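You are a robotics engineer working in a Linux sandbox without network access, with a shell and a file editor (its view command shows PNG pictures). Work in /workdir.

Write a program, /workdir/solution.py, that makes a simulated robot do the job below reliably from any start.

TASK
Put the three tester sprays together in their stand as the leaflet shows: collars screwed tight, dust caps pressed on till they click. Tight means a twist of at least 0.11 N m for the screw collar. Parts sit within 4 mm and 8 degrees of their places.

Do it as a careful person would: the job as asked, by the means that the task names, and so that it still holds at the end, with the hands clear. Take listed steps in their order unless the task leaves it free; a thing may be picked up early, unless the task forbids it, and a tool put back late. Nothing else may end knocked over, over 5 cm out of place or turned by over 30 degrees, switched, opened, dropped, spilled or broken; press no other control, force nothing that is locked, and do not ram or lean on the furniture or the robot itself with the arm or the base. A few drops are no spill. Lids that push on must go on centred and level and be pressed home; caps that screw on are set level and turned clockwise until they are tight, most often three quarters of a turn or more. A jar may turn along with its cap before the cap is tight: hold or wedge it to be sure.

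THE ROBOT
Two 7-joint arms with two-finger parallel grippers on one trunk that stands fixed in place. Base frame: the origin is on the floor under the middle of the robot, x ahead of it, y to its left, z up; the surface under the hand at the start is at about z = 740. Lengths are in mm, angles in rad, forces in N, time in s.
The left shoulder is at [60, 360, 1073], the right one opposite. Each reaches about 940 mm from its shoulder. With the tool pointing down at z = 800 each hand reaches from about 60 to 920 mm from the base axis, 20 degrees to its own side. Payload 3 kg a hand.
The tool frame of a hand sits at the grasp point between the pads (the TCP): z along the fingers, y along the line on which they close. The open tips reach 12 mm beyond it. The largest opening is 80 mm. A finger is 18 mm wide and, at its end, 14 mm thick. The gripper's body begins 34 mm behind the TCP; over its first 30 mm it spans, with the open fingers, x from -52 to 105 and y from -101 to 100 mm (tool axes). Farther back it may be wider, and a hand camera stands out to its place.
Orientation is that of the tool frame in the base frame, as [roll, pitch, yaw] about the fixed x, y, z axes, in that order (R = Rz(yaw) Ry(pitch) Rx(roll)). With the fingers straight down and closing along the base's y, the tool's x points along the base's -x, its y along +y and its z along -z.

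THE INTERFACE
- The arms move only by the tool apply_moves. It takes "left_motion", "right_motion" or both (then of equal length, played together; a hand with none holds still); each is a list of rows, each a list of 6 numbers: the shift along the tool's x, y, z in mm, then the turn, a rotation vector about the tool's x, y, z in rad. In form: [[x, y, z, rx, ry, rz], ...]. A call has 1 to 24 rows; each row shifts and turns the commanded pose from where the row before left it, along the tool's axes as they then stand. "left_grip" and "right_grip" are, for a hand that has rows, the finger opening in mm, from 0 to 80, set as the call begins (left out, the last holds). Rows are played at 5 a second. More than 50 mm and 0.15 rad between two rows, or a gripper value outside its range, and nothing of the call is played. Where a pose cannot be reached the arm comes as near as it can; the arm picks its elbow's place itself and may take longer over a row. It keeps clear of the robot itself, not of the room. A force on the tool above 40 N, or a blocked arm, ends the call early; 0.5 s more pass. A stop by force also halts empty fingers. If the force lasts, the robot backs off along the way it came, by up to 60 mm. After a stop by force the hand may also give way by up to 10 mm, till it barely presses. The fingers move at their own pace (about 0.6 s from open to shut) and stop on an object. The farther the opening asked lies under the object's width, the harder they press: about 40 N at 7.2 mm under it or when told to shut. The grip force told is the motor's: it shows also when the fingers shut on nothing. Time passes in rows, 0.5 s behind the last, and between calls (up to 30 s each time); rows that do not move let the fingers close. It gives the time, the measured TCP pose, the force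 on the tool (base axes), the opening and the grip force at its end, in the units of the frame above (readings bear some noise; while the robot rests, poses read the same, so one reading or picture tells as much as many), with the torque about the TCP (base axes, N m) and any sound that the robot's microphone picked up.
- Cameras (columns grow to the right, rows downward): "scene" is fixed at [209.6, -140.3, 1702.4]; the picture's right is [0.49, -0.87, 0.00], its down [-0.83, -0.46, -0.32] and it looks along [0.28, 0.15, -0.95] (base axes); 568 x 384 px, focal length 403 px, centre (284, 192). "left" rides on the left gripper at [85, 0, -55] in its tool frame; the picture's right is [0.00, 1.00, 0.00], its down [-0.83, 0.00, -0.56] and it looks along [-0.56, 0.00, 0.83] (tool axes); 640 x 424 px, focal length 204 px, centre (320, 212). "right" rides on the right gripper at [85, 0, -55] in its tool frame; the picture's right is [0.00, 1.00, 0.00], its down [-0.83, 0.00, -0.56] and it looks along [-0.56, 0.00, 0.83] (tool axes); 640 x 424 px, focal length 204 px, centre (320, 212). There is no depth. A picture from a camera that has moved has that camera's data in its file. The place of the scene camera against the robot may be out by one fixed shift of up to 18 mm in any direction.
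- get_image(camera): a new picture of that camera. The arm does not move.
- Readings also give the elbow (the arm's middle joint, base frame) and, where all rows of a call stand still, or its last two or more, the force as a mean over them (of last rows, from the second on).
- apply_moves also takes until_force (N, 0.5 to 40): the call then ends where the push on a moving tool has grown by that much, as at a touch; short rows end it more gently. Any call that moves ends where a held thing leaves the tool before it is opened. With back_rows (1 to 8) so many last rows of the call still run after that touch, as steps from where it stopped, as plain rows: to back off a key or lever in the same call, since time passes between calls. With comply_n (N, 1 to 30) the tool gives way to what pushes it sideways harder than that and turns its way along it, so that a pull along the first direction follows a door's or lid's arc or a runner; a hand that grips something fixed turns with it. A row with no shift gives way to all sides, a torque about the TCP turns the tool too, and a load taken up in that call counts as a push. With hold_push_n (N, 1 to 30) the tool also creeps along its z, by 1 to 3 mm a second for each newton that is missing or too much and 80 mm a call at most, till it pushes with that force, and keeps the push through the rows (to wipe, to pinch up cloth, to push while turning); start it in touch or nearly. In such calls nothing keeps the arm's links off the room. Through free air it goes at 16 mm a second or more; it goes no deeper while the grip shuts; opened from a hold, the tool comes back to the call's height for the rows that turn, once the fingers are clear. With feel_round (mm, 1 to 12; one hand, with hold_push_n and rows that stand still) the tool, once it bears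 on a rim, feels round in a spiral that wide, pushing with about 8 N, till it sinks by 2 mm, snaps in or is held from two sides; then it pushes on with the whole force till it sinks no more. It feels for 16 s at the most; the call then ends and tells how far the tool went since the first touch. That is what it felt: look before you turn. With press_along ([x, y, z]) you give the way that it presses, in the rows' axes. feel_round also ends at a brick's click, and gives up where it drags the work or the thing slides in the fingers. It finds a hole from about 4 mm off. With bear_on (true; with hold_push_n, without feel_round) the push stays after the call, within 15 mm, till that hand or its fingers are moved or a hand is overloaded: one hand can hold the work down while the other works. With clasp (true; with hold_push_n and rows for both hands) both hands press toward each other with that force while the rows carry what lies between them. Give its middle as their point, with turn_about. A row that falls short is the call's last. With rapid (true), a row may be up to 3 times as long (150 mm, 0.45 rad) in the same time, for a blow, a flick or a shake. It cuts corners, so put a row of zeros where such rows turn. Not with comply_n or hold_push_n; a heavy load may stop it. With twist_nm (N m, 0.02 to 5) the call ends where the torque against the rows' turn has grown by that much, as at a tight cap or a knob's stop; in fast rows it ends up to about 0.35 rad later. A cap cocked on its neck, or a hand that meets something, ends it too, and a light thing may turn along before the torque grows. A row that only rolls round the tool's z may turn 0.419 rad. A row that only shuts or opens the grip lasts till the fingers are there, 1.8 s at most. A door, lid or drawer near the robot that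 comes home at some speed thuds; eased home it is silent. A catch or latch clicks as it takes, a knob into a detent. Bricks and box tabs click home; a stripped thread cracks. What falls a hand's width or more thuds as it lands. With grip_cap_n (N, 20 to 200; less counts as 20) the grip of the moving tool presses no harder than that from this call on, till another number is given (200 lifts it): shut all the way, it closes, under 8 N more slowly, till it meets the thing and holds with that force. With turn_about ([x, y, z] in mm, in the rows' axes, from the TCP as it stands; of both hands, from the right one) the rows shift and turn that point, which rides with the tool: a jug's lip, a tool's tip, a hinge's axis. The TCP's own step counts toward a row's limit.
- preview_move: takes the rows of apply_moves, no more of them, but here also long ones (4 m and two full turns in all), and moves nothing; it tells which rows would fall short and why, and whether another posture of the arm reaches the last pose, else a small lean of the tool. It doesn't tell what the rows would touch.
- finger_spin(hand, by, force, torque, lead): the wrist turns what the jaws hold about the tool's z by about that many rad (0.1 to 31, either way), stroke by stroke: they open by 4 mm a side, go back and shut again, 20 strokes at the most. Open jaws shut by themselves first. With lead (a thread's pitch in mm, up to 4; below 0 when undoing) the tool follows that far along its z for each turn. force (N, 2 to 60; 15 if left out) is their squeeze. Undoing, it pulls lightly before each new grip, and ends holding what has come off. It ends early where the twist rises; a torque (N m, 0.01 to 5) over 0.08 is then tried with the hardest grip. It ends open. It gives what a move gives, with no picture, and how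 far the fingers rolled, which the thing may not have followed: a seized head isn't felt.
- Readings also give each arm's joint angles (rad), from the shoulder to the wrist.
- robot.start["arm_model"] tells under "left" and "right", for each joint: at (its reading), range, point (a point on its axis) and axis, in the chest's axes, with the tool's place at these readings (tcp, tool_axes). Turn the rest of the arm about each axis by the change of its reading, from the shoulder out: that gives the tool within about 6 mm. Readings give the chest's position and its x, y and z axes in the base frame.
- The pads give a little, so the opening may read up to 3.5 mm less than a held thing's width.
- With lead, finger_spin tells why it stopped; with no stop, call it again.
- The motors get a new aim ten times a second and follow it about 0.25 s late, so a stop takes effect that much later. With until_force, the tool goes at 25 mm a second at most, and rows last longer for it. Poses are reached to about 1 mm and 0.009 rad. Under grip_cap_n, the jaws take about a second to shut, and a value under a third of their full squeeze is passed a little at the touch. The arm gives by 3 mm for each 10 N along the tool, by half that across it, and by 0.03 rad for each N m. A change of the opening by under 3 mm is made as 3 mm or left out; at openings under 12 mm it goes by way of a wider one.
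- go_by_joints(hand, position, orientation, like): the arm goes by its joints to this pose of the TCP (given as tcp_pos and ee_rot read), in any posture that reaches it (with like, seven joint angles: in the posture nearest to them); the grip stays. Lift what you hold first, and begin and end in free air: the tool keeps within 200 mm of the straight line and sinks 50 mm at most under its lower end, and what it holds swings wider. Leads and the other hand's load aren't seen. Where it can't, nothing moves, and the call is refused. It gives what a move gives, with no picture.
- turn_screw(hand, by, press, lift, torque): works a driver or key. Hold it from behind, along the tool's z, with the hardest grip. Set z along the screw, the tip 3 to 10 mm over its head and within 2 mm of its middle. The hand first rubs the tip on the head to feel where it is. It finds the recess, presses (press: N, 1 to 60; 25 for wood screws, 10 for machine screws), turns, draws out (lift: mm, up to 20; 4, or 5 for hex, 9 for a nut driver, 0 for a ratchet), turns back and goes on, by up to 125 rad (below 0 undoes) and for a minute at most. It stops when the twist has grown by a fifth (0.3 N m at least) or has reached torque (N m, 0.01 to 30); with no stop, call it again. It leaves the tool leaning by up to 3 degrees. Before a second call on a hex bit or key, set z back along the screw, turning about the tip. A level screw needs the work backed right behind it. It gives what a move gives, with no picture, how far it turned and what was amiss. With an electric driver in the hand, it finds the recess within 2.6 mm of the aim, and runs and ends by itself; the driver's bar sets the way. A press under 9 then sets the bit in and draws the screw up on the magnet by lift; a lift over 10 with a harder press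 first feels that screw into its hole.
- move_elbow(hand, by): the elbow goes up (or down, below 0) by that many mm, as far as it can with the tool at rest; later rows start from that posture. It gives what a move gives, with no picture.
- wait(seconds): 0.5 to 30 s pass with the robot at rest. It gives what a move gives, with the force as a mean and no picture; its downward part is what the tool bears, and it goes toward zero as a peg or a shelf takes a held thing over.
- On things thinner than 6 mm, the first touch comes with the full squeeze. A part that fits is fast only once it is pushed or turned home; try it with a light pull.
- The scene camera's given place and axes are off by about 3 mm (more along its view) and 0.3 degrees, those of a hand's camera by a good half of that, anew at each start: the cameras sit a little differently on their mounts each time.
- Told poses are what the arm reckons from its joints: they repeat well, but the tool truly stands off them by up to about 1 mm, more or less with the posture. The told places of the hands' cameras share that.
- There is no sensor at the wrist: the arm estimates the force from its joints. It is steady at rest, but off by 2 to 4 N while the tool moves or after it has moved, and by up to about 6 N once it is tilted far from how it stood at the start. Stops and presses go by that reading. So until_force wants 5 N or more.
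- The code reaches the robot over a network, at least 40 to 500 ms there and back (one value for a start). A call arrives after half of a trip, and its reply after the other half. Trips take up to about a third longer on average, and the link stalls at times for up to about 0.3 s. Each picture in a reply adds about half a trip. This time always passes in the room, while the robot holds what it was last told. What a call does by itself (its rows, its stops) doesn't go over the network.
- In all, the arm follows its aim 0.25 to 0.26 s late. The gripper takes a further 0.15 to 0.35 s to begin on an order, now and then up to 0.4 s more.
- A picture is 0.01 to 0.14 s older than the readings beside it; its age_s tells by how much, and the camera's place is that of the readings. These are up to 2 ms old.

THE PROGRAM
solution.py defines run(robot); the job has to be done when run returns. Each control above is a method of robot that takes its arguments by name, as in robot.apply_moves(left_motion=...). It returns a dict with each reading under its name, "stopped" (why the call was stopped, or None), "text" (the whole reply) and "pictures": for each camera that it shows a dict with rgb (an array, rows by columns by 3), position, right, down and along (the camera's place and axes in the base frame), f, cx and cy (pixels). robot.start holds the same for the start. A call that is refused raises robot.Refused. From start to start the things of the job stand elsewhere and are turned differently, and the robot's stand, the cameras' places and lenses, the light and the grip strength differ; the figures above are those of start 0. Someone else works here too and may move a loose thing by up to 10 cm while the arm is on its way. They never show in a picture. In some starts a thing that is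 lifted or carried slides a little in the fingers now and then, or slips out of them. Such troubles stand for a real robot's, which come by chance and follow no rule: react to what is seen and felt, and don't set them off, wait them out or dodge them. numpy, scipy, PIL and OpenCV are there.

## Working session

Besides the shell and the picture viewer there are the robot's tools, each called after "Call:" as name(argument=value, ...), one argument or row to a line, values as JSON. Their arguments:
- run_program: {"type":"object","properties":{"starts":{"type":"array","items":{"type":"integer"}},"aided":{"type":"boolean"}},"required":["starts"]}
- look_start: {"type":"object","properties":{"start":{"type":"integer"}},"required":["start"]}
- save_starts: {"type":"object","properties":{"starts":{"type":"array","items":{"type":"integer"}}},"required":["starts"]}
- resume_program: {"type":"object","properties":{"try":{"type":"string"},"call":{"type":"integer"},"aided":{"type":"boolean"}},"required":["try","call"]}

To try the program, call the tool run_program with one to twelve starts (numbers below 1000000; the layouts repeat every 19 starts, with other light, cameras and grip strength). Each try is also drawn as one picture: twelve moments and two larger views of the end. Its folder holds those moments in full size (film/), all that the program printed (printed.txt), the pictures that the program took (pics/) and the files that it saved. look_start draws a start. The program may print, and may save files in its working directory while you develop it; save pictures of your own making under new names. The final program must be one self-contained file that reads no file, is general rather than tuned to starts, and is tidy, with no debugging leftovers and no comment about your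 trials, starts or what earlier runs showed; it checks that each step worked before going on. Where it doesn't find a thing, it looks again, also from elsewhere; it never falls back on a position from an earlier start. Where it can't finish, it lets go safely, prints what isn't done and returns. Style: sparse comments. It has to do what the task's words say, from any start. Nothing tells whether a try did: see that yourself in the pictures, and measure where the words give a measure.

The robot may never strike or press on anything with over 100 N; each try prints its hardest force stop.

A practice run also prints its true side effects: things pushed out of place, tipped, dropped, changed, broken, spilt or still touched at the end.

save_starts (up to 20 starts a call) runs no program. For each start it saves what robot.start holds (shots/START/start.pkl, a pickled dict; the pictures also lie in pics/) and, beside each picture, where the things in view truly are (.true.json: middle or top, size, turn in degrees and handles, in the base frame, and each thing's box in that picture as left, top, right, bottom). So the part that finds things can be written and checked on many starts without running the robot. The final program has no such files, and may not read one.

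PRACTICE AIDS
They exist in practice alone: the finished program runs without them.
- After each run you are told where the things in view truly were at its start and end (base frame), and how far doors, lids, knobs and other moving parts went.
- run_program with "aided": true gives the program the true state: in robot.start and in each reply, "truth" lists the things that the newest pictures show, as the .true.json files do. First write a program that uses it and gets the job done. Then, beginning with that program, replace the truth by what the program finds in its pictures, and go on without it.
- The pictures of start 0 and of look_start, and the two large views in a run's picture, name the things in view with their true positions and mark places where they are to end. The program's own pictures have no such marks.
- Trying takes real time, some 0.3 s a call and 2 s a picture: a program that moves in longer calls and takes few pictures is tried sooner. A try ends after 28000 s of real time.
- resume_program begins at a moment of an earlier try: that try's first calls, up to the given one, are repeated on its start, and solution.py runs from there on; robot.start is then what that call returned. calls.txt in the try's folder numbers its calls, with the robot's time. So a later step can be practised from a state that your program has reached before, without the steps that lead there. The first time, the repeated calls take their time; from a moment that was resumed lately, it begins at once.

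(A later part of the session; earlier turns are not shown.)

```bash
cd /workdir && cat src/b_vision.py src/c_search.py
```

```text
# ---------------------------------------------------------------- pictures

CONTRAST = {'purple': (0, -1, 1), 'green': (-0.7, 1, -0.3), 'orange': (1, 0, -1), 'teal': (-1, 0.5, 0.5),
            'yellow': (0.4, 0.6, -1), 'black': (-0.5, -0.3, -0.2), 'white': (0.2, 0.2, 0.6),
            'wood': (0.2, 0.7, -1), 'mouth': (-0.4, -0.4, -0.2)}


def tones_of(rgb):
    """Colour masks, after a white balance on the grey palm at the picture's foot and then on the table."""
    red, green, blue = np.moveaxis(np.log(cv2.GaussianBlur(rgb, (0, 0), 0.6) + 6), -1, 0)
    a, b, light = red - green, green - blue, rgb.max(-1)
    a -= np.median(a[-15:]) + 0.02
    b -= np.median(b[-15:])
    brown, level = (abs(a - 0.25) < 0.1) & (abs(b - a) < 0.1), 110.0
    if brown.sum() > 8000:
        a -= np.median(a[brown]) - 0.24
        b -= np.median(b[brown]) - 0.25
        level = np.median(light[brown])
    teal = (a < -0.33) & (abs(b + 0.05) < 0.17)
    black = ((light < 0.3 * level) | (light < 0.75 * level) & (abs(a + 0.02) < 0.13) & (abs(b) < 0.16)) & ~teal
    tones = {'purple': (a > 0.05) & (b < -0.25) & (light > 0.2 * level), 'green': (a < -0.22) & (b > 0.15),
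             'orange': (a > 0.31) & (b > 0.5), 'yellow': (a > -0.05) & (a < 0.3) & (b > 0.4 + a),
             'teal': teal, 'black': black, 'table': (a > 0.11) & (a < 0.42) & (abs(b - a) < 0.11) & ~black,
             'wood': (a > 0.08) & (a < 0.5) & (b > a + 0.1) & (b < a + 0.5),
             'mouth': light < 0.6 * cv2.dilate(light, np.ones((9, 9))),
             'white': (abs(a + 0.01) < 0.09) & (abs(b - 0.03) < 0.15) & (light > 0.8 * level)}
    return {name: mask.astype(np.float32) for name, mask in tones.items()}


def sample(image, pixels):
    pixels = np.clip(pixels - 0.5, -9, 9999).astype(np.float32)
    return cv2.remap(image, pixels, None, cv2.INTER_LINEAR, borderValue=0)


def camera_frame(picture):
    return np.array(picture['position'], float), np.array([picture[k] for k in ('right', 'down', 'along')], float).T


class View:
    """A hand camera's picture; mount is that camera's correction (shift and turn, tool axes)."""

    def __init__(self, picture, pos, axes, opening, mount, load=None):
        self.rgb = np.asarray(picture['rgb'], np.float32)
        self.tones = tones_of(self.rgb)
        self.focal, self.centre = picture['f'], np.array([picture['cx'], picture['cy']], float)
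        self.told_eye, self.told_axes = camera_frame(picture)
        self.hand = Thing('hand', pos, solids=hand_shape(opening), axes=axes)
        self.opening = opening
        self.remount(mount)
        self.carry(load)

    def carry(self, load):
        self.load, self.carried = load, [self.hand, load] if load else [self.hand]
        self.open = np.float32(~self.cover(self.carried, grow=3))

    def remount(self, mount):
        self.eye = self.told_eye + self.hand.axes @ mount[:3]
        self.axes = turn(self.hand.axes @ mount[3:]) @ self.told_axes

    def project(self, points):
        seen = (points - self.eye) @ self.axes
        depth = seen[..., 2:]
        return np.where(depth > 5, self.centre + self.focal * seen[..., :2] / depth.clip(min=5), -1e4)

    def ray(self, pixel):
        return self.axes @ np.append((pixel - self.centre) / self.focal, 1)

    def cover(self, things, grow=0, tone=None):
        mask = np.zeros(self.rgb.shape[:2], np.uint8)
        for thing in things:
            for solid in thing.solids:
                if tone is None or solid.tone == tone:
                    seen = (thing.world(solid.points) - self.eye) @ self.axes
                    if seen[:, 2].max() > 10:
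                        pixels = self.centre - 0.5 + self.focal * seen[:, :2] / seen[:, 2:].clip(min=10)
                        hull = cv2.convexHull(np.round(pixels * 8).astype(np.int32))
                        cv2.fillConvexPoly(mask, hull, 1, shift=3)
        if grow:
            mask = cv2.dilate(mask, cv2.getStructuringElement(cv2.MORPH_ELLIPSE, (2 * grow + 1,) * 2))
        return mask > 0

    def outline(self, thing, others):
        """Points of the thing's silhouette that should show, with their outward normals in the picture."""
        pieces = [(t, s) for t in dict.fromkeys([thing, *self.carried, *others]) for s in t.solids]
        found = []
        for solid in thing.solids:
            pixels = self.project(thing.world(solid.points))
            if solid.tone is None or pixels.min() < -3000:
                continue
            hull = cv2.convexHull(pixels.astype(np.float32), returnPoints=False)[:, 0]
            closed = np.append(hull, hull[0])
            steps = np.diff(pixels[closed], axis=0)
            run = np.append(0, np.cumsum(np.linalg.norm(steps, axis=1)))
            marks = np.arange(0.5, run[-1], max(1.5, run[-1] / 120))
            side = np.searchsorted(run, marks) - 1
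            share = ((marks - run[side]) / np.diff(run)[side])[:, None]
            points = solid.points[closed[side]] * (1 - share) + solid.points[closed[side + 1]] * share
            normals = steps[side] @ [[0, -1], [1, 0]] / np.diff(run)[side, None]
            spots = thing.world(points)
            margin = normals @ self.axes[:, :2].T * ((spots - self.eye) @ self.axes[:, 2:] * 2.5 / self.focal)
            at = self.project(spots)
            shows = (at > 4).all(1) & (at < np.array(self.rgb.shape[1::-1]) - 4).all(1)
            rays = spots - self.eye
            rays /= np.linalg.norm(rays, axis=1)[:, None]
            for owner, other in pieces:
                way = owner.world(other.middle) - self.eye
                if other is solid and owner is thing or \
                        not (way @ way - (rays @ way) ** 2 < (other.radius + 5) ** 2).any():
                    continue
                eye, outside = owner.local(self.eye), owner.local(spots + margin)
                beyond = eye + (outside - eye) * (4 if other.tone == solid.tone else 0.96)
                shows &= ~other.cuts(eye, beyond)
                shows &= ~other.cuts(eye, eye + (owner.local(spots - margin) - eye) * 0.96)
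            if shows.any():
                found.append((solid.tone, points[shows], normals[shows]))
        return found

    def edges(self, thing, outline, reach):
        """Seeks an outline in the picture: points found, normals, where their edges lie, number sought."""
        steps = np.arange(-reach - 2, reach + 2.1, 0.5)
        matched, total = [(np.zeros((0, 3)), np.zeros((0, 2)), np.zeros((0, 2)))], 0
        for tone, points, normals in outline:
            start = self.project(thing.world(points))
            path = start[:, None] + steps[:, None] * normals[:, None]
            level = cv2.GaussianBlur(sample(self.rgb, path) @ np.float32(CONTRAST[tone]), (5, 1), 1.0)
            inside = sample(self.tones[tone], path)
            fall = level[:, 3:-5] - level[:, 5:-3]
            fits = np.maximum(inside[:, :-8], inside[:, 2:-6]) * (1.2 - inside[:, 8:])
            peak = (fall >= level[:, 2:-6] - level[:, 4:-4]) & (fall > level[:, 4:-4] - level[:, 6:-2])
            merit = fall * fits * peak * np.exp(-0.5 * (steps[4:-4] / reach) ** 2)
            best, rows = merit.argmax(1) + 4, np.arange(len(points))
            before, top, after = (level[rows, best + k - 1] - level[rows, best + k + 1] for k in (-1, 0, 1))
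            shift = steps[best] + 0.25 * (after - before) / np.maximum(2 * top - before - after, 1e-6)
            good = merit.max(1) > 2.5
            matched.append((points[good], normals[good], (start + shift[:, None] * normals)[good]))
            total += len(points)
        points, normals, pixels = (np.vstack(part) for part in zip(*matched))
        return points, normals, pixels, total

    def presence(self, thing, others):
        """How many of the thing's outline points should show, and the share of them with its colour inside."""
        votes = [sample(self.tones[tone], (self.project(thing.world(points)) - 2.5 * normals)[None])[0]
                 for tone, points, normals in self.outline(thing, others)]
        votes = np.concatenate(votes or [[]])
        return len(votes), votes.sum() / max(len(votes), 1)


def misfit(view, thing, edges):
    points, normals, pixels, _ = edges
    return ((view.project(thing.world(points)) - pixels) * normals).sum(1)


def fit(thing, views, others, moves, reaches=(7, 4, 2.5, 2.5), about=(0, 0, 0)):
    """Lays the thing's outline on the pictures. moves: rows of (shift, turn), each scaled to its likely size.

    Returns the number of outline points that match and their share of those that should."""
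    moves = np.array(moves, float)
    axes, pivot = thing.axes, thing.world(about)
    amounts = np.zeros(len(moves))

    def put(amounts):
        move = amounts @ moves
        thing.axes = turn(move[3:]) @ axes
        thing.pos = pivot + move[:3] - thing.axes @ about

    def residuals(amounts):
        put(amounts)
        return np.concatenate([misfit(v, thing, e) for v, e in zip(views, edges)] + [amounts * 0.7])

    for reach in reaches:
        edges = [view.edges(thing, view.outline(thing, others), reach) for view in views]
        amounts = least_squares(residuals, amounts, loss='soft_l1' if reach > 3 else 'cauchy', f_scale=0.7,
                                max_nfev=15).x
        put(amounts)
    close = int((abs(residuals(amounts)[:-len(moves)]) < 1.2).sum())
    return close, close / max(1, sum(e[3] for e in edges))


def shifts(*vectors):
    return [np.r_[v, 0, 0, 0] for v in vectors]


def turns(*vectors):
    return [np.r_[0, 0, 0, v] for v in vectors]


SLIDE = shifts((20, 0, 0), (0, 20, 0))
SWIVEL = SLIDE + turns((0, 0, 0.4))


PAD_FACE = (9.0, 1.0, 9.27, -4.55, 10.05)


def calibrate(views):
    """Finds how a camera truly sits from the near faces of its hand's pads; None if they don't show."""
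    x, inner, outer, back, tip = PAD_FACE
    likely = np.array([1.6] * 3 + [0.0023] * 3)

    def pad_outline(view):
        found = []
        for side in (-1, 1):
            corners = np.array([(x, side * (view.opening / 2 + y), z)
                                for y, z in ((outer, back), (outer, tip), (inner, tip))])
            pixels = view.project(view.hand.world(corners))
            for a, b, count in ((0, 1, 14), (1, 2, 9)):
                normal = (pixels[b] - pixels[a]) @ [[0, -1], [1, 0]]
                normal *= np.sign(normal @ (pixels[1] - pixels.mean(0))) / norm(normal)
                points = corners[a] + np.linspace(0.2, 0.8, count)[:, None] * (corners[b] - corners[a])
                found.append(('black', points, np.tile(normal, (count, 1))))
        return found

    def residuals(amounts):
        for view in views:
            view.remount(amounts * likely)
        return np.concatenate([misfit(v, v.hand, e) for v, e in zip(views, edges)] + [amounts * 0.5])

    amounts = np.zeros(6)
    for reach in (10, 7, 4, 2.5, 2.5):
        edges = [view.edges(view.hand, pad_outline(view), reach) for view in views]
        amounts = least_squares(residuals, amounts, loss='soft_l1' if reach > 3 else 'cauchy', f_scale=0.5).x
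        close = (abs(residuals(amounts)) < 0.8).sum() / sum(e[3] for e in edges)
    return amounts * likely if close > 0.6 else None


# ---------------------------------------------------------------- finding things

def spots(xs, ys):
    return np.array(list(itertools.product(xs, ys)), float)


def circle(radius, count=8):
    return ring(radius, 0, count=count)[:, :2]


def round_pattern(tone, height, radius):
    return [(tone, height, circle(7, 6), 1), (tone, height, circle(radius + 16), -1.5),
            ('table', 0, circle(radius + 24), 0.3)]


# Where each kind shows which colour: (colour, height over the table, places, weight).
PATTERNS = {
    **{tone: [(tone, 8, circle(8, 4), 0.5), (tone, 88, circle(10, 6), 0.6), (tone, 108, circle(6, 4), 0.4),
              (tone, 100, circle(48), -1), (tone, 0, circle(50), -1.3), ('table', 0, circle(55), 0.3)]
       for tone in COLOURS},
    'cap': round_pattern('teal', 17, 13.5),
    'collar': round_pattern('black', 10, 15.6),
    'pump': [('white', 138, circle(3, 4), 1), ('white', 124, circle(7, 6), 0.7), ('wood', 122, circle(19), 0.7)],
    'stand': [('black', 22, spots((-106, -50, -28, 28, 50, 106), (0, 25)), 0.6),
              ('black', 22, spots((-90, -66, -12, 12, 66, 90), (-8, 33)), 0.6),
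              ('black', 13, spots(range(-80, 81, 40), (-32, -23)), 0.5),
              ('yellow', 10, spots(range(-105, 106, 30), (-44,)), 0.7),
              ('white', 10, spots((-104, 104), (-34, -24)), 0.3),
              ('table', 0, spots(range(-90, 91, 45), (-60, 75)), 0.3)],
    'pump holder': [('white', 138, spots((-2, 2), (-48, 0, 48)), 0.7), ('white', 124, spots((-6, 6), (-48, 0, 48)), 0.5),
                    ('wood', 122, spots((-14, 0, 14), (-72, -24, 24, 72)), 1),
                    ('wood', 122, spots((-36, 36), (-60, 0, 60)), -0.3)],
    'sign': [('yellow', 41, spots(range(-84, 85, 14), (0,)), 1), ('yellow', 18, spots((-82, -72, 72, 82), (0,)), 0.4),
             ('yellow', 30, spots((-102, 102), (0,)), -0.4), ('yellow', 30, spots(range(-80, 81, 40), (-30, 30)), -0.4),
             ('wood', 10, spots((-50, 0, 50), (-15, 15)), 0.3)],
    'leaflet': [('white', 10, spots(range(-200, 201, 20), (4,)), 1), ('white', 90, spots(range(-200, 201, 25), (34,)), 0.5),
                ('table', 0, spots(range(-200, 201, 20), (-10,)), 1), ('white', 10, spots((-230, -220, 220, 230), (4,)), -0.5)],
}
TURNS = {'stand': np.radians(np.arange(0, 360, 3)), 'pump holder': np.radians(np.arange(0, 180, 5)),
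         'sign': np.radians(np.arange(0, 180, 2)), 'leaflet': np.radians(np.arange(-130, -49, 2))}
BENCH = ((240, 1100), (-480, 520))


def candidates(kind, views, known, area=BENCH, count=6):
    """The places where the kind's colour pattern suits the pictures best: (score, x, y, yaw)."""
    pattern = PATTERNS[kind]
    cell = 5.0 if kind == 'leaflet' else 3.0
    pad = int(max(np.linalg.norm(places, axis=1).max() for _, _, places, _ in pattern) / cell) + 2
    xs, ys = (np.arange(low - pad * cell, high + pad * cell, cell) for low, high in area)
    grid = np.stack(np.meshgrid(xs, ys, [TABLE], indexing='ij'), -1)[:, :, 0]
    clear = [view.open * ~view.cover(known, grow=2) for view in views]
    layers = []
    for tone, height, places, weight in pattern:
        pixels = [view.project(grid + height * UP) for view in views]
        votes = sum(sample((2 * v.tones[tone] - 1 if weight > 0 else v.tones[tone]) * c, p)
                    for v, c, p in zip(views, clear, pixels))
        seen = sum(sample(c, p) for c, p in zip(clear, pixels))
        layers.append((places, votes / (seen + 0.3) * np.float32(weight / len(places))))
    rows, columns = len(xs) - 2 * pad, len(ys) - 2 * pad
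    best, yaws = np.full((rows, columns), -9.0), np.zeros((rows, columns))
    for yaw in TURNS.get(kind, [0.0]):
        score = np.zeros((rows, columns), np.float32)
        for places, layer in layers:
            for i, j in np.round(places @ spin(yaw)[:2, :2].T / cell).astype(int) + pad:
                score += layer[i:i + rows, j:j + columns]
        yaws[score > best] = yaw
        best = np.maximum(best, score)
    best = cv2.GaussianBlur(best, (0, 0), 0.7) / sum(max(entry[3], 0) for entry in pattern)
    found, apart = [], 300 if kind == 'leaflet' else 27
    for _ in range(count):
        i, j = np.unravel_index(best.argmax(), best.shape)
        found.append((best[i, j], xs[i + pad], ys[j + pad], yaws[i, j]))
        best[np.hypot(*np.ogrid[-i:rows - i, -j:columns - j]) * cell < apart] = -9
    return found


def moves_of(kind):
    return SLIDE if kind in ('cap', 'collar', 'pump') else SWIVEL


def search(kind, count, views, known, area=BENCH):
    """Up to count things of the kind that the pictures show, besides those known."""
    found = []
    for score, x, y, yaw in candidates(kind, views, known, area, count + 2):
        if score < 0.3:
            break
        if kind == 'leaflet':
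            found += [(score, Thing(kind, (x, y, TABLE), yaw))] * int(score > 0.5)
            continue
        for start in np.radians((0, 45, 90, 135)) if kind in COLOURS else [yaw]:
            thing = Thing(kind, (x, y, TABLE + 10 * (kind == 'sign')), start)
            matched, share = fit(thing, views, known, moves_of(kind), (10, 7, 4, 2.5, 2.5))
            if matched > 30 and share > 0.35:
                found.append((score + share, thing))
    best = []
    for _, thing in sorted(found, key=lambda entry: -entry[0]):
        if len(best) < count and all(norm(thing.pos - other.pos) > 24 for other in best):
            best.append(thing)
    return best


def find_clutter(views, known):
    """Points on all that is neither bare table nor known: small patches are low things, wide ones flat or floor."""
    cells = np.stack(np.meshgrid(np.arange(200, 1000, 6.0), np.arange(-480, 620, 6.0), [TABLE], indexing='ij'), -1)[:, :, 0]
    bare = seen = 0
    for view in views:
        clear, pixels = view.open * ~view.cover(known, grow=4), view.project(cells)
        bare, seen = bare + sample(view.tones['table'] * clear, pixels), seen + sample(clear, pixels)
    taken = cv2.morphologyEx(np.uint8((seen > 0.5) & (bare < 0.3 * seen)), cv2.MORPH_OPEN, np.ones((4, 4)))
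    _, patches, sizes, _ = cv2.connectedComponentsWithStats(taken)
    cells[..., 2] += np.where(sizes[patches, cv2.CC_STAT_AREA] > 1000, -3, 19)
    return cells[(taken > 0) & (np.indices(taken.shape).sum(0) % 2 == 0)]
```

```bash
cd /workdir && cat src/d_arm.py src/e_plan.py
```

```text
# ---------------------------------------------------------------- arms

class Trouble(Exception):
    """Something went wrong that a new look and another try may mend."""


class Pose:
    """The tool pointing down, headed along yaw (not wrapped) and pitched about the line on which it closes."""

    def __init__(self, pos, yaw=0.0, pitch=0.0):
        self.pos, self.yaw, self.pitch = np.array(pos, float), yaw, pitch
        c, s = math.cos(pitch), math.sin(pitch)
        self.axes = spin(yaw) @ np.array([[-c, 0, s], [0, 1, 0], [-s, 0, -c]])

    def shifted(self, by):
        return Pose(self.pos + by, self.yaw, self.pitch)

    def at_height(self, z):
        return self.shifted((z - self.pos[2]) * UP)

    def steps_to(self, other, length, angle):
        swing = math.hypot(other.yaw - self.yaw, other.pitch - self.pitch)
        n = math.ceil(max(norm(other.pos - self.pos) / length, swing / angle) - 1e-6)
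        return [Pose(self.pos + k * (other.pos - self.pos), self.yaw + k * (other.yaw - self.yaw),
                     self.pitch + k * (other.pitch - self.pitch)) for k in np.arange(1, n + 1) / max(n, 1)]


class Grasp:
    """How a thing sits in the hand: its foot in tool axes, the pitch that sets it upright, its yaw less the hand's."""

    def __init__(self, thing, pos, axes, seen=None):
        seen = seen or thing
        self.thing, self.foot = thing, (seen.pos - pos) @ axes
        inside = axes.T @ seen.axes
        self.pitch = math.atan2(-inside[0, 2], -inside[2, 2])
        level = Pose(pos, 0, self.pitch).axes @ inside
        self.twist = math.atan2(level[1, 0], level[0, 0])

    def pose_for(self, foot, yaw):
        pose = Pose(foot, yaw, self.pitch)
        return pose.shifted(-pose.axes @ self.foot)

    def load_at(self, pos, axes):
        inside = Pose(pos, 0, self.pitch).axes.T @ spin(self.twist)
        return Thing(self.thing.kind, pos + axes @ self.foot, axes=axes @ inside)


UPPER_ARM, FOREARM, WRIST_BACK, WRIST_SIDE, FOREARM_KINK = 326.6, 392.8, 207.0, 88.0, 0.212


def rows_between(pos, axes, poses):
    rows = []
    for pose in poses:
        rows.append([*((pose.pos - pos) @ axes), *Rotation.from_matrix(axes.T @ pose.axes).as_rotvec()])
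        pos, axes = pose.pos, pose.axes
    return [[float(value) for value in row] for row in rows]


class Arm:
    def __init__(self, robot, side):
        self.robot, self.side, self.sign = robot, side, 1 if side == 'left' else -1
        model = robot.start['arm_model'][side]
        self.shoulder = np.array(robot.start['chest position']) + model['point'][1]
        roll_sign = np.sign(model['axis'][6][2])
        self.roll_range = sorted(roll_sign * np.array(model['range'][6]))
        self.mount, self.grasp, self.parked, self.heard = np.zeros(6), None, False, ''
        self.read(robot.start)
        eye, axes = camera_frame(robot.start['pictures'][side])
        self.tool_from_camera = (self.pos - eye) @ axes, axes.T @ self.axes
        self.aim = Pose(self.pos, self.bearing(self.pos) + roll_sign * model['at'][6])
        self.resync()

    def read(self, reply):
        self.pos = np.array(reply[self.side + '_tcp_pos'], float)
        self.axes = Rotation.from_euler('xyz', reply[self.side + '_ee_rot']).as_matrix()
        self.opening = reply[self.side + '_opening']
        self.torque = reply[self.side + '_moment'][2]

    @property
    def pose(self):
        yaw = self.aim.yaw + wrap(math.atan2(-self.axes[0, 1], self.axes[1, 1]) - self.aim.yaw)
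        return Pose(self.pos, yaw, math.atan2(self.axes[:, 2] @ spin(yaw)[:, 0], -self.axes[2, 2]))

    def resync(self):
        self.aim, self.aim_axes = self.pose, self.axes

    def bearing(self, pos):
        return math.atan2(*(pos - self.shoulder)[1::-1])

    def posture(self, pose):
        """With the elbow up: wrist, forearm's direction, room to full stretch (mm) and to the roll's ends (rad)."""
        z = pose.axes[:, 2]
        wrist = back = pose.pos - WRIST_BACK * z
        for _ in range(4):
            way = wrist - self.shoulder
            span = norm(way)
            bend = math.acos(np.clip((span ** 2 + FOREARM ** 2 - UPPER_ARM ** 2) / (2 * span * FOREARM), -1, 1))
            slope = math.asin(way[2] / span) - bend - FOREARM_KINK
            forearm = spin(self.bearing(wrist)) @ [math.cos(slope), 0, math.sin(slope)]
            outward = forearm - (forearm @ z) * z
            outward /= norm(outward)
            wrist = back - WRIST_SIDE * outward
        plain = pose.yaw - self.bearing(pose.pos)
        roll = plain + wrap(math.atan2(-outward @ pose.axes[:, 1], -outward @ pose.axes[:, 0]) - plain)
        slack = UPPER_ARM + FOREARM - norm(wrist - self.shoulder)
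        return wrist, forearm, slack, min(roll - self.roll_range[0], self.roll_range[1] - roll)

    def reaches(self, pose, spare=6.0):
        _, _, slack, roll_room = self.posture(pose)
        return slack > spare and roll_room > 0.12

    def follow(self, poses, rest=0, grip=None, **options):
        """Plays the poses as rows; returns why they were stopped, if they were."""
        if grip is not None:
            options[self.side + '_grip'] = float(np.clip(grip, 0, 80))
        poses = poses + [(poses or [self.aim])[-1]] * rest or [self.aim]
        self.heard = ''
        for first in range(0, len(poses), 24):
            path = [self.aim, *poses[first:first + 24]]
            rows = rows_between(self.aim.pos, self.aim_axes, path[1:])
            reply = self.robot.apply_moves(**{self.side + '_motion': rows}, **options)
            self.read(reply)
            self.heard += ''.join(line for line in reply['text'].splitlines() if 'heard' in line)
            stopped = reply['stopped']
            self.aim = self.nearest_on(path) if stopped else path[-1]
            self.aim_axes = self.aim.axes
            if stopped:
                if 'measured one' in stopped:
                    self.resync()
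                return stopped
        return None

    def nearest_on(self, path):
        fine = [path[0]] + [pose for a, b in zip(path, path[1:]) for pose in a.steps_to(b, 0.2, 0.004)]
        return min(fine, key=lambda pose: norm(pose.pos - self.pos) + 100 * norm(pose.axes - self.axes))

    def move(self, *corners, stride=45.0, rest=0, grip=None):
        """Goes through free air, from corner to corner."""
        poses, last = [], self.aim
        for corner in corners:
            steps = last.steps_to(corner, stride, 0.14)
            poses += [last] * bool(poses and steps) + steps
            last = corner
        stopped = self.follow(poses, rest, grip)
        if stopped:
            raise Trouble(f'the {self.side} arm was stopped: {stopped}')
        missed = norm(self.pos - self.aim.pos)
        if rest and missed > 2:
            self.resync()
            if missed > 15:
                raise Trouble(f'the {self.side} arm fell short')

    def roll(self, yaw):
        """Turns the upright tool about itself."""
        if self.follow(self.aim.steps_to(Pose(self.aim.pos, yaw), 1, 0.4), rest=1):
            raise Trouble(f'the {self.side} hand was stopped while turning')

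    def trim(self, goal, foot=(0, 0, 0), within=0.5):
        """Nudges the hand until the point foot (tool axes) stands as it would in the goal pose."""
        for share in (1, 0.6):
            off = goal.pos + goal.axes @ foot - self.pos - self.axes @ foot
            swing = goal.yaw - self.pose.yaw
            if norm(off * [1, 1, 0.3]) < within and abs(swing) + abs(goal.pitch - self.aim.pitch) < within / 80:
                return
            self.move(Pose(self.aim.pos + share * off, self.aim.yaw + share * swing, goal.pitch), stride=15, rest=1)

    def lower(self, by, force, gentle=0.0):
        """Goes straight down, the last part slowly, until the push has grown by force; tells whether it has."""
        slow = self.aim.shifted(-max(by - gentle, 0) * UP)
        poses = self.aim.steps_to(slow, max(5.0, by / 10), 1) + slow.steps_to(self.aim.shifted(-by * UP), 2.5, 1)
        stopped = self.follow(poses, until_force=force)
        if stopped and 'as much as was asked' not in stopped:
            raise Trouble(f'the {self.side} arm was stopped: {stopped}')
        return bool(stopped)

        self.follow([], grip=opening)

    def look(self):
        picture = self.robot.get_image(camera=self.side)['pictures'][self.side]
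        (eye, axes), (shift, swing) = camera_frame(picture), self.tool_from_camera
        self.pos, self.axes = eye + axes @ shift, axes @ swing
        load = self.grasp and self.grasp.load_at(self.pos, self.axes)
        return View(picture, self.pos, self.axes, self.opening, self.mount, load)


# ---------------------------------------------------------------- planning

def boxes(*rows):
    """Rounded boxes from rows of (x range, y range, z range, rounding)."""
    spans = np.array([row[:3] for row in rows], float)
    rounding = np.array([row[3] for row in rows], float)
    return spans.mean(2), abs(spans[..., 1] - spans[..., 0]) / 2 - rounding[:, None], rounding


def box_gaps(points, shape):
    middles, halves, rounding = shape
    if not len(points):
        return np.full(len(middles), 99.0)
    outside = abs(points[:, None] - middles) - halves
    return (np.linalg.norm(outside.clip(min=0), axis=-1) + outside.max(-1).clip(max=0)).min(0) - rounding


@functools.lru_cache(None)
def hand_boxes(opening):
    fingers = [((-9.5, 9.5), (side * opening / 2, side * (opening / 2 + thick)), zs, 0)
               for side in (-1, 1) for thick, zs in ((14.3, (-5, 12)), (20, (-14, -5)), (26, (-34, -14)))]
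    return boxes(*fingers, ((-21, 21), (-104, 104), (-80, -34), 4), ((-32, 32), (-104, 104), (-110, -70), 8),
                 ((-53, -20), (-17, 17), (-81, -45), 0), ((76, 111), (-17, 17), (-84, -46), 4),
                 ((20, 85), (-8, 8), (-105, -62), 0), ((-32, 32), (-94, 82), (-158, -108), 10),
                 ((-47, 47), (-47, 47), (-270, -108), 28))


FINGER_BOXES = 6


def gaps(arm, pose, opening, cloud):
    """How far each part of the hand and the forearm stays from the cloud and from the table."""
    middles, halves, rounding = shape = hand_boxes(round(opening))
    near = (cloud - pose.pos) @ pose.axes
    near = near[(abs(near - [28, 0, -128]) < [110, 130, 166]).all(1)]
    floor = pose.pos[2] + middles @ pose.axes[2] - halves @ abs(pose.axes[2]) - rounding - TABLE
    floor[:FINGER_BOXES] = 99
    wrist, forearm, _, _ = arm.posture(pose)
    balls = wrist - np.outer([-45, 0, 60, 120, 180], forearm)
    tall = cloud[cloud[:, 2] > balls[:, 2].min() - 90]
    arm_gap = np.linalg.norm(tall[:, None] - balls, axis=-1).min(initial=200) - 62
    return np.r_[np.minimum(box_gaps(near, shape), floor), min(arm_gap, balls[:, 2].min() - 62 - TABLE)]


def load_gap(load, cloud):
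    near = load.local(cloud)
    shape = boxes(*[(*zip(s.points.min(0), s.points.max(0)), 0) for s in load.solids])
    return box_gaps(near[(abs(near) < 170).all(1)], shape).min()


def crowding(gap):
    return 10 * ((1 - gap.clip(max=20) / 20) ** 3).sum()


class Part:
    """How one kind of part is handled. Heights are over its foot.

    stroke: how far over its seat its foot starts; play: how far off the seat's height it may come to rest;
    slack: how far off centre it still goes in."""

    def __init__(self, height, grasp, widths, symmetry, stroke, play, slack, pitches):
        self.height, self.grasp, self.widths, self.symmetry = height, grasp, widths, symmetry
        self.stroke, self.play, self.slack, self.pitches = stroke, play, slack, pitches

    def width(self, twist):
        return self.widths[round(twist / (math.pi / 2)) % len(self.widths)]


LEANS = (0, 10, -10, 20, -20, 28, -28)
STEEP_LEANS = LEANS + (-40, -50)
PARTS = {**{tone: Part(118, 88, (36, 50), math.pi, 36, 6, 2.0, LEANS) for tone in COLOURS},
         'pump': Part(138, 128, (14,), 2 * math.pi, 120, 5, 3.0, LEANS),
         'collar': Part(24, 14, (31,), None, 45, 2.5, 0.9, (0,)),
         'cap': Part(32, 22, (27,), None, 34, 3, 1.3, (0,)),
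         'sign': Part(34, 37, (4, 180), math.pi, 18, 3, 1.5, (-72, -66, -60)),
         'pump holder': Part(138, 114, (156, 40), math.pi, 20, 4, 3.0, (0, 10, -10))}
SIGN_END = 89.0
EASY = 14.0

Plan = collections.namedtuple('Plan', 'cost arm thing goal pick place')


def grasp_pose(kind, foot, yaw, pitch):
    tips = 12.4 * math.cos(pitch) + 9.5 * abs(math.sin(pitch))
    pose = Pose(foot + max(PARTS[kind].grasp, tips + 1.6) * UP, yaw, pitch)
    return pose.shifted(spin(yaw) @ [SIGN_END, 0, 0]) if kind == 'sign' else pose


def open_width(kind, twist):
    return PARTS[kind].width(twist) + (14 if kind == 'sign' else 22)


def free_width(kind, twist):
    return PARTS[kind].width(twist) + (6 if kind == 'sign' else 9)


def rate_poses(arm, thing, pitch, cloud, placing=False):
    """The poses in which the arm can hold the thing where it is, with their costs."""
    kind = thing.kind
    step = math.pi / 2 if PARTS[kind].symmetry == math.pi else math.pi / 18
    cloud = cloud[np.linalg.norm(cloud[:, :2] - thing.pos[:2], axis=1) < 420]
    lift = max(PARTS[kind].stroke + 20, TABLE + 70 - thing.pos[2])
    rated = []
    for k in range(-math.ceil(7 / step), math.ceil(7 / step) + 1):
        pose = grasp_pose(kind, thing.pos, thing.yaw + k * step, pitch)
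        facing = pose.yaw - arm.bearing(thing.pos)
        top = pose.shifted(lift * UP)
        if abs(facing) > 3.8 or PARTS[kind].width(k * step) > 60 or not (arm.reaches(pose) and arm.reaches(top)):
            continue
        gap = gaps(arm, pose, (free_width if placing else open_width)(kind, k * step), cloud)
        if placing and kind == 'sign':
            gap[:FINGER_BOXES] += 8
        if gap[:FINGER_BOXES].min() > 1.5 and gap[FINGER_BOXES:].min() > 3.5:
            stretch = max(0, 60 - arm.posture(top)[2])
            rated.append((crowding(gap) + 0.8 * abs(facing) + 0.06 * stretch, pose))
    return rated


def turned_right(goal, yaw):
    symmetry = PARTS[goal.kind].symmetry
    matters = goal.seated and symmetry or goal.kind == 'pump holder'
    return not matters or abs(wrap(yaw - goal.yaw, symmetry if goal.seated else 2 * math.pi)) < 0.1


def wrong_turn_cost(goal, yaw):
    """A pump's nozzle should face the front if it can; other parts must fit their seats."""
    return 0 if turned_right(goal, yaw) else 12 if goal.kind == 'pump' else math.inf


class Scene:
    """What is known to stand on the table."""

    def __init__(self, arms):
        self.arms, self.things, self.clutter = arms, [], np.zeros((0, 3))

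    def all(self, *kinds):
        return [thing for thing in self.things if thing.kind in kinds]

    def loose(self, *kinds):
        return [thing for thing in self.all(*kinds) if not thing.seated]

    def one(self, kind):
        return self.all(kind)[0]

    def riders(self, thing):
        return [other for other in self.things if other.base is thing]

    def relocate(self, thing, to):
        for rider in self.riders(thing):
            rider.pos, rider.axes = to.world(thing.local(rider.pos)), to.axes @ thing.axes.T @ rider.axes
        thing.pos, thing.axes = to.pos, to.axes

    def cloud(self, without=(), extra=()):
        return np.vstack([self.clutter] + [t.skin() for t in [*self.things, *extra] if t not in without])

    def stack(self, place):
        return [t for t in self.things if t.seated and norm(t.pos[:2] - place[:2]) < 12]

    def seat(self, kind, index):
        """The part as it is to stand in its place."""
        stand = self.one('stand')
        place = stand.world(SLOT if kind == 'sign' else POCKETS[index] + SEAT_HEIGHTS.get(kind, 0) * UP)
        goal = Thing(kind, place, stand.yaw)
        goal.base, goal.index = stand, index
        return goal

    def sprays(self):
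        return [self.seat(kind, index) for index, tone in enumerate(COLOURS) for kind in (tone, 'collar', 'cap')]

    def plan(self, thing, goal, pitches=None, without=()):
        """The best arm and poses to take the thing to the goal, or None."""
        pitches, best = pitches or PARTS[thing.kind].pitches, None
        without = [thing, *self.riders(thing), *without]
        here, there = self.cloud(without), self.cloud(without + self.stack(goal.pos))
        for pitch, arm in itertools.product(pitches, self.arms):
            base = 0.2 * abs(pitch - pitches[0]) + 3 * (pitch != pitches[0]) + 1.5 * arm.parked
            if best and base > best.cost:
                continue
            picks = rate_poses(arm, thing, math.radians(pitch), here)
            places = picks and rate_poses(arm, goal, math.radians(pitch), there, placing=True)
            for (pick_cost, pick), (place_cost, place) in itertools.product(picks, places):
                swing = place.yaw - pick.yaw
                cost = base + pick_cost + place_cost + 0.3 * abs(swing) + wrong_turn_cost(goal, thing.yaw + swing)
                if cost < (best.cost if best else math.inf):
                    best = Plan(cost, arm, thing, goal, pick, place)
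        return best

    def plan_place(self, arm, goal):
        """The best yaw at which the arm can bring what it holds to the goal, or None."""
        grasp = arm.grasp
        cloud = self.cloud([grasp.thing, *self.riders(grasp.thing), *self.stack(goal.pos)])
        rated = [(cost + wrong_turn_cost(goal, pose.yaw + grasp.twist) + 0.3 * abs(pose.yaw - arm.aim.yaw), pose.yaw)
                 for cost, pose in rate_poses(arm, goal, grasp.pitch, cloud, placing=True)]
        cost, yaw = min(rated, default=(math.inf, None))
        return yaw if cost < math.inf else None

    def free_turn(self, arm, pose, opening):
        """The widest span of yaws about the pose through which the hand can turn: (lowest, highest)."""
        cloud = self.cloud(self.stack(pose.pos))
        cloud = cloud[np.linalg.norm(cloud - pose.pos, axis=1) < 300]
        ends = []
        for step in (-0.1, 0.1):
            turned = Pose(pose.pos, pose.yaw + step)
            while arm.posture(turned)[3] > 0.25 and gaps(arm, turned, opening, cloud).min() > 3:
                turned = Pose(pose.pos, turned.yaw + step)
            ends.append(turned.yaw - step)
        return ends

    def awkward(self, thing):
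        """Whether the thing will be hard to take from straight above once the sprays stand."""
        cloud = self.cloud([thing, *self.loose(*COLOURS)], self.sprays())
        return all(cost > EASY for arm in self.arms for cost, _ in rate_poses(arm, thing, 0, cloud))

    def free_spots(self, thing, count):
        """The thing as it could stand on bare table near the robot, best first."""
        places = spots(range(300, 640, 15), range(-390, 391, 15))
        cloud = self.cloud([thing], self.sprays())
        low, tall = (cKDTree(part[:, :2]).query(places)[0] for part in (cloud, cloud[cloud[:, 2] > TABLE + 48]))
        room = np.minimum(low, tall - 45)
        merit = np.where(room > 42, room.clip(max=70), -np.inf) - 0.05 * np.linalg.norm(places - [520, 0], axis=1)
        found = []
        while len(found) < count and merit.max() > -np.inf:
            place = places[merit.argmax()]
            found.append(thing.copy([*place, TABLE]))
            merit[np.linalg.norm(places - place, axis=1) < 100] = -np.inf
        return found

    def plan_aside(self, thing, without=()):
        """A plan that takes the thing from a tight or distant place to one from which it reaches its seat."""
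        bottle = thing.kind in COLOURS
        seat = self.seat(thing.kind, COLOURS.index(thing.kind) if bottle else 1)
        for spot in self.free_spots(thing, 6):
            onward = self.plan(spot, seat, without=[thing])
            if onward and onward.cost < EASY:
                plan = self.plan(thing, spot, LEANS if bottle else STEEP_LEANS, without)
                if plan or abs(spot.pos[1]) < 150:
                    return plan
        return None

    def plan_room(self, thing):
        """A plan that sets the pump holder down where it no longer keeps the hand from the thing, or None."""
        holder = self.one('pump holder')
        along = [holder, *self.riders(holder)]
        freed = norm(thing.pos - holder.pos) < 220 and self.plan_aside(thing, along)
        if not freed or freed.cost > 2 * EASY:
            return None
        others = self.cloud(along, [freed.goal])
        others = others[np.linalg.norm(others[:, :2] - holder.pos[:2], axis=1) < 420]
        for shift in sorted(spots(range(-240, 121, 20), range(-60, 201, 20)), key=norm):
            spot = holder.copy(holder.pos + [*shift, 0])
            if load_gap(spot, others) < 12 or norm(spot.pos - freed.goal.pos) < 190:
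                continue
            filled = np.vstack([spot.skin(), spot.skin() + 30 * UP])
            if gaps(freed.arm, freed.pick, 55, filled).min() > 14:
                plan = self.plan(holder, spot)
                if plan and plan.cost < 2 * EASY:
                    return plan
        return None

    def plan_push(self, home):
        """An arm and two poses that push the sign's holder just far enough from the sprays to take the sign."""
        sign, holder, stand = self.one('sign'), self.one('sign holder'), self.one('stand')
        cloud = self.cloud([sign, holder])
        ahead = sign.yaw + math.pi / 2 + math.pi * (sign.local(stand.pos)[1] < 0)
        options = itertools.product(range(0, 45, 4), np.radians(range(-24, 25, 6)))
        for shift, swing in sorted(options, key=lambda option: option[0] + 80 * abs(option[1])):
            moved = sign.copy(sign.pos - spin(ahead) @ [shift, 0, 0], sign.yaw + swing)
            under = holder.copy(holder.pos + moved.pos - sign.pos, holder.yaw + swing)
            if norm(under.pos - home.pos) > 40 or abs(wrap(under.yaw - home.yaw, math.pi)) > 0.43 or \
                    shift < 45 * abs(swing) or load_gap(under, cloud) < 4:
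                continue
            plan = self.plan(moved, self.seat('sign', 0), (-72,), [sign, holder])
            if not plan or plan.cost > 17:
                continue
            for pitch, arm in itertools.product(np.radians((0, 10, 20, 28)), self.arms):
                yaw = wrap(ahead)
                tip = Pose((0, 0, 0), yaw, pitch).axes @ [9.5, 0, 12]
                start = Pose(holder.pos + spin(yaw) @ [14, 0, 0] + 13 * UP - tip, yaw, pitch)
                end = Pose(under.pos + spin(yaw + swing) @ ([8, 0, 13] - tip @ spin(yaw)), yaw + swing, pitch)
                if all(arm.reaches(pose) and gaps(arm, pose, 60, cloud)[FINGER_BOXES:].min() > 6 for pose in (start, end)):
                    return arm, start, end
        return None
```

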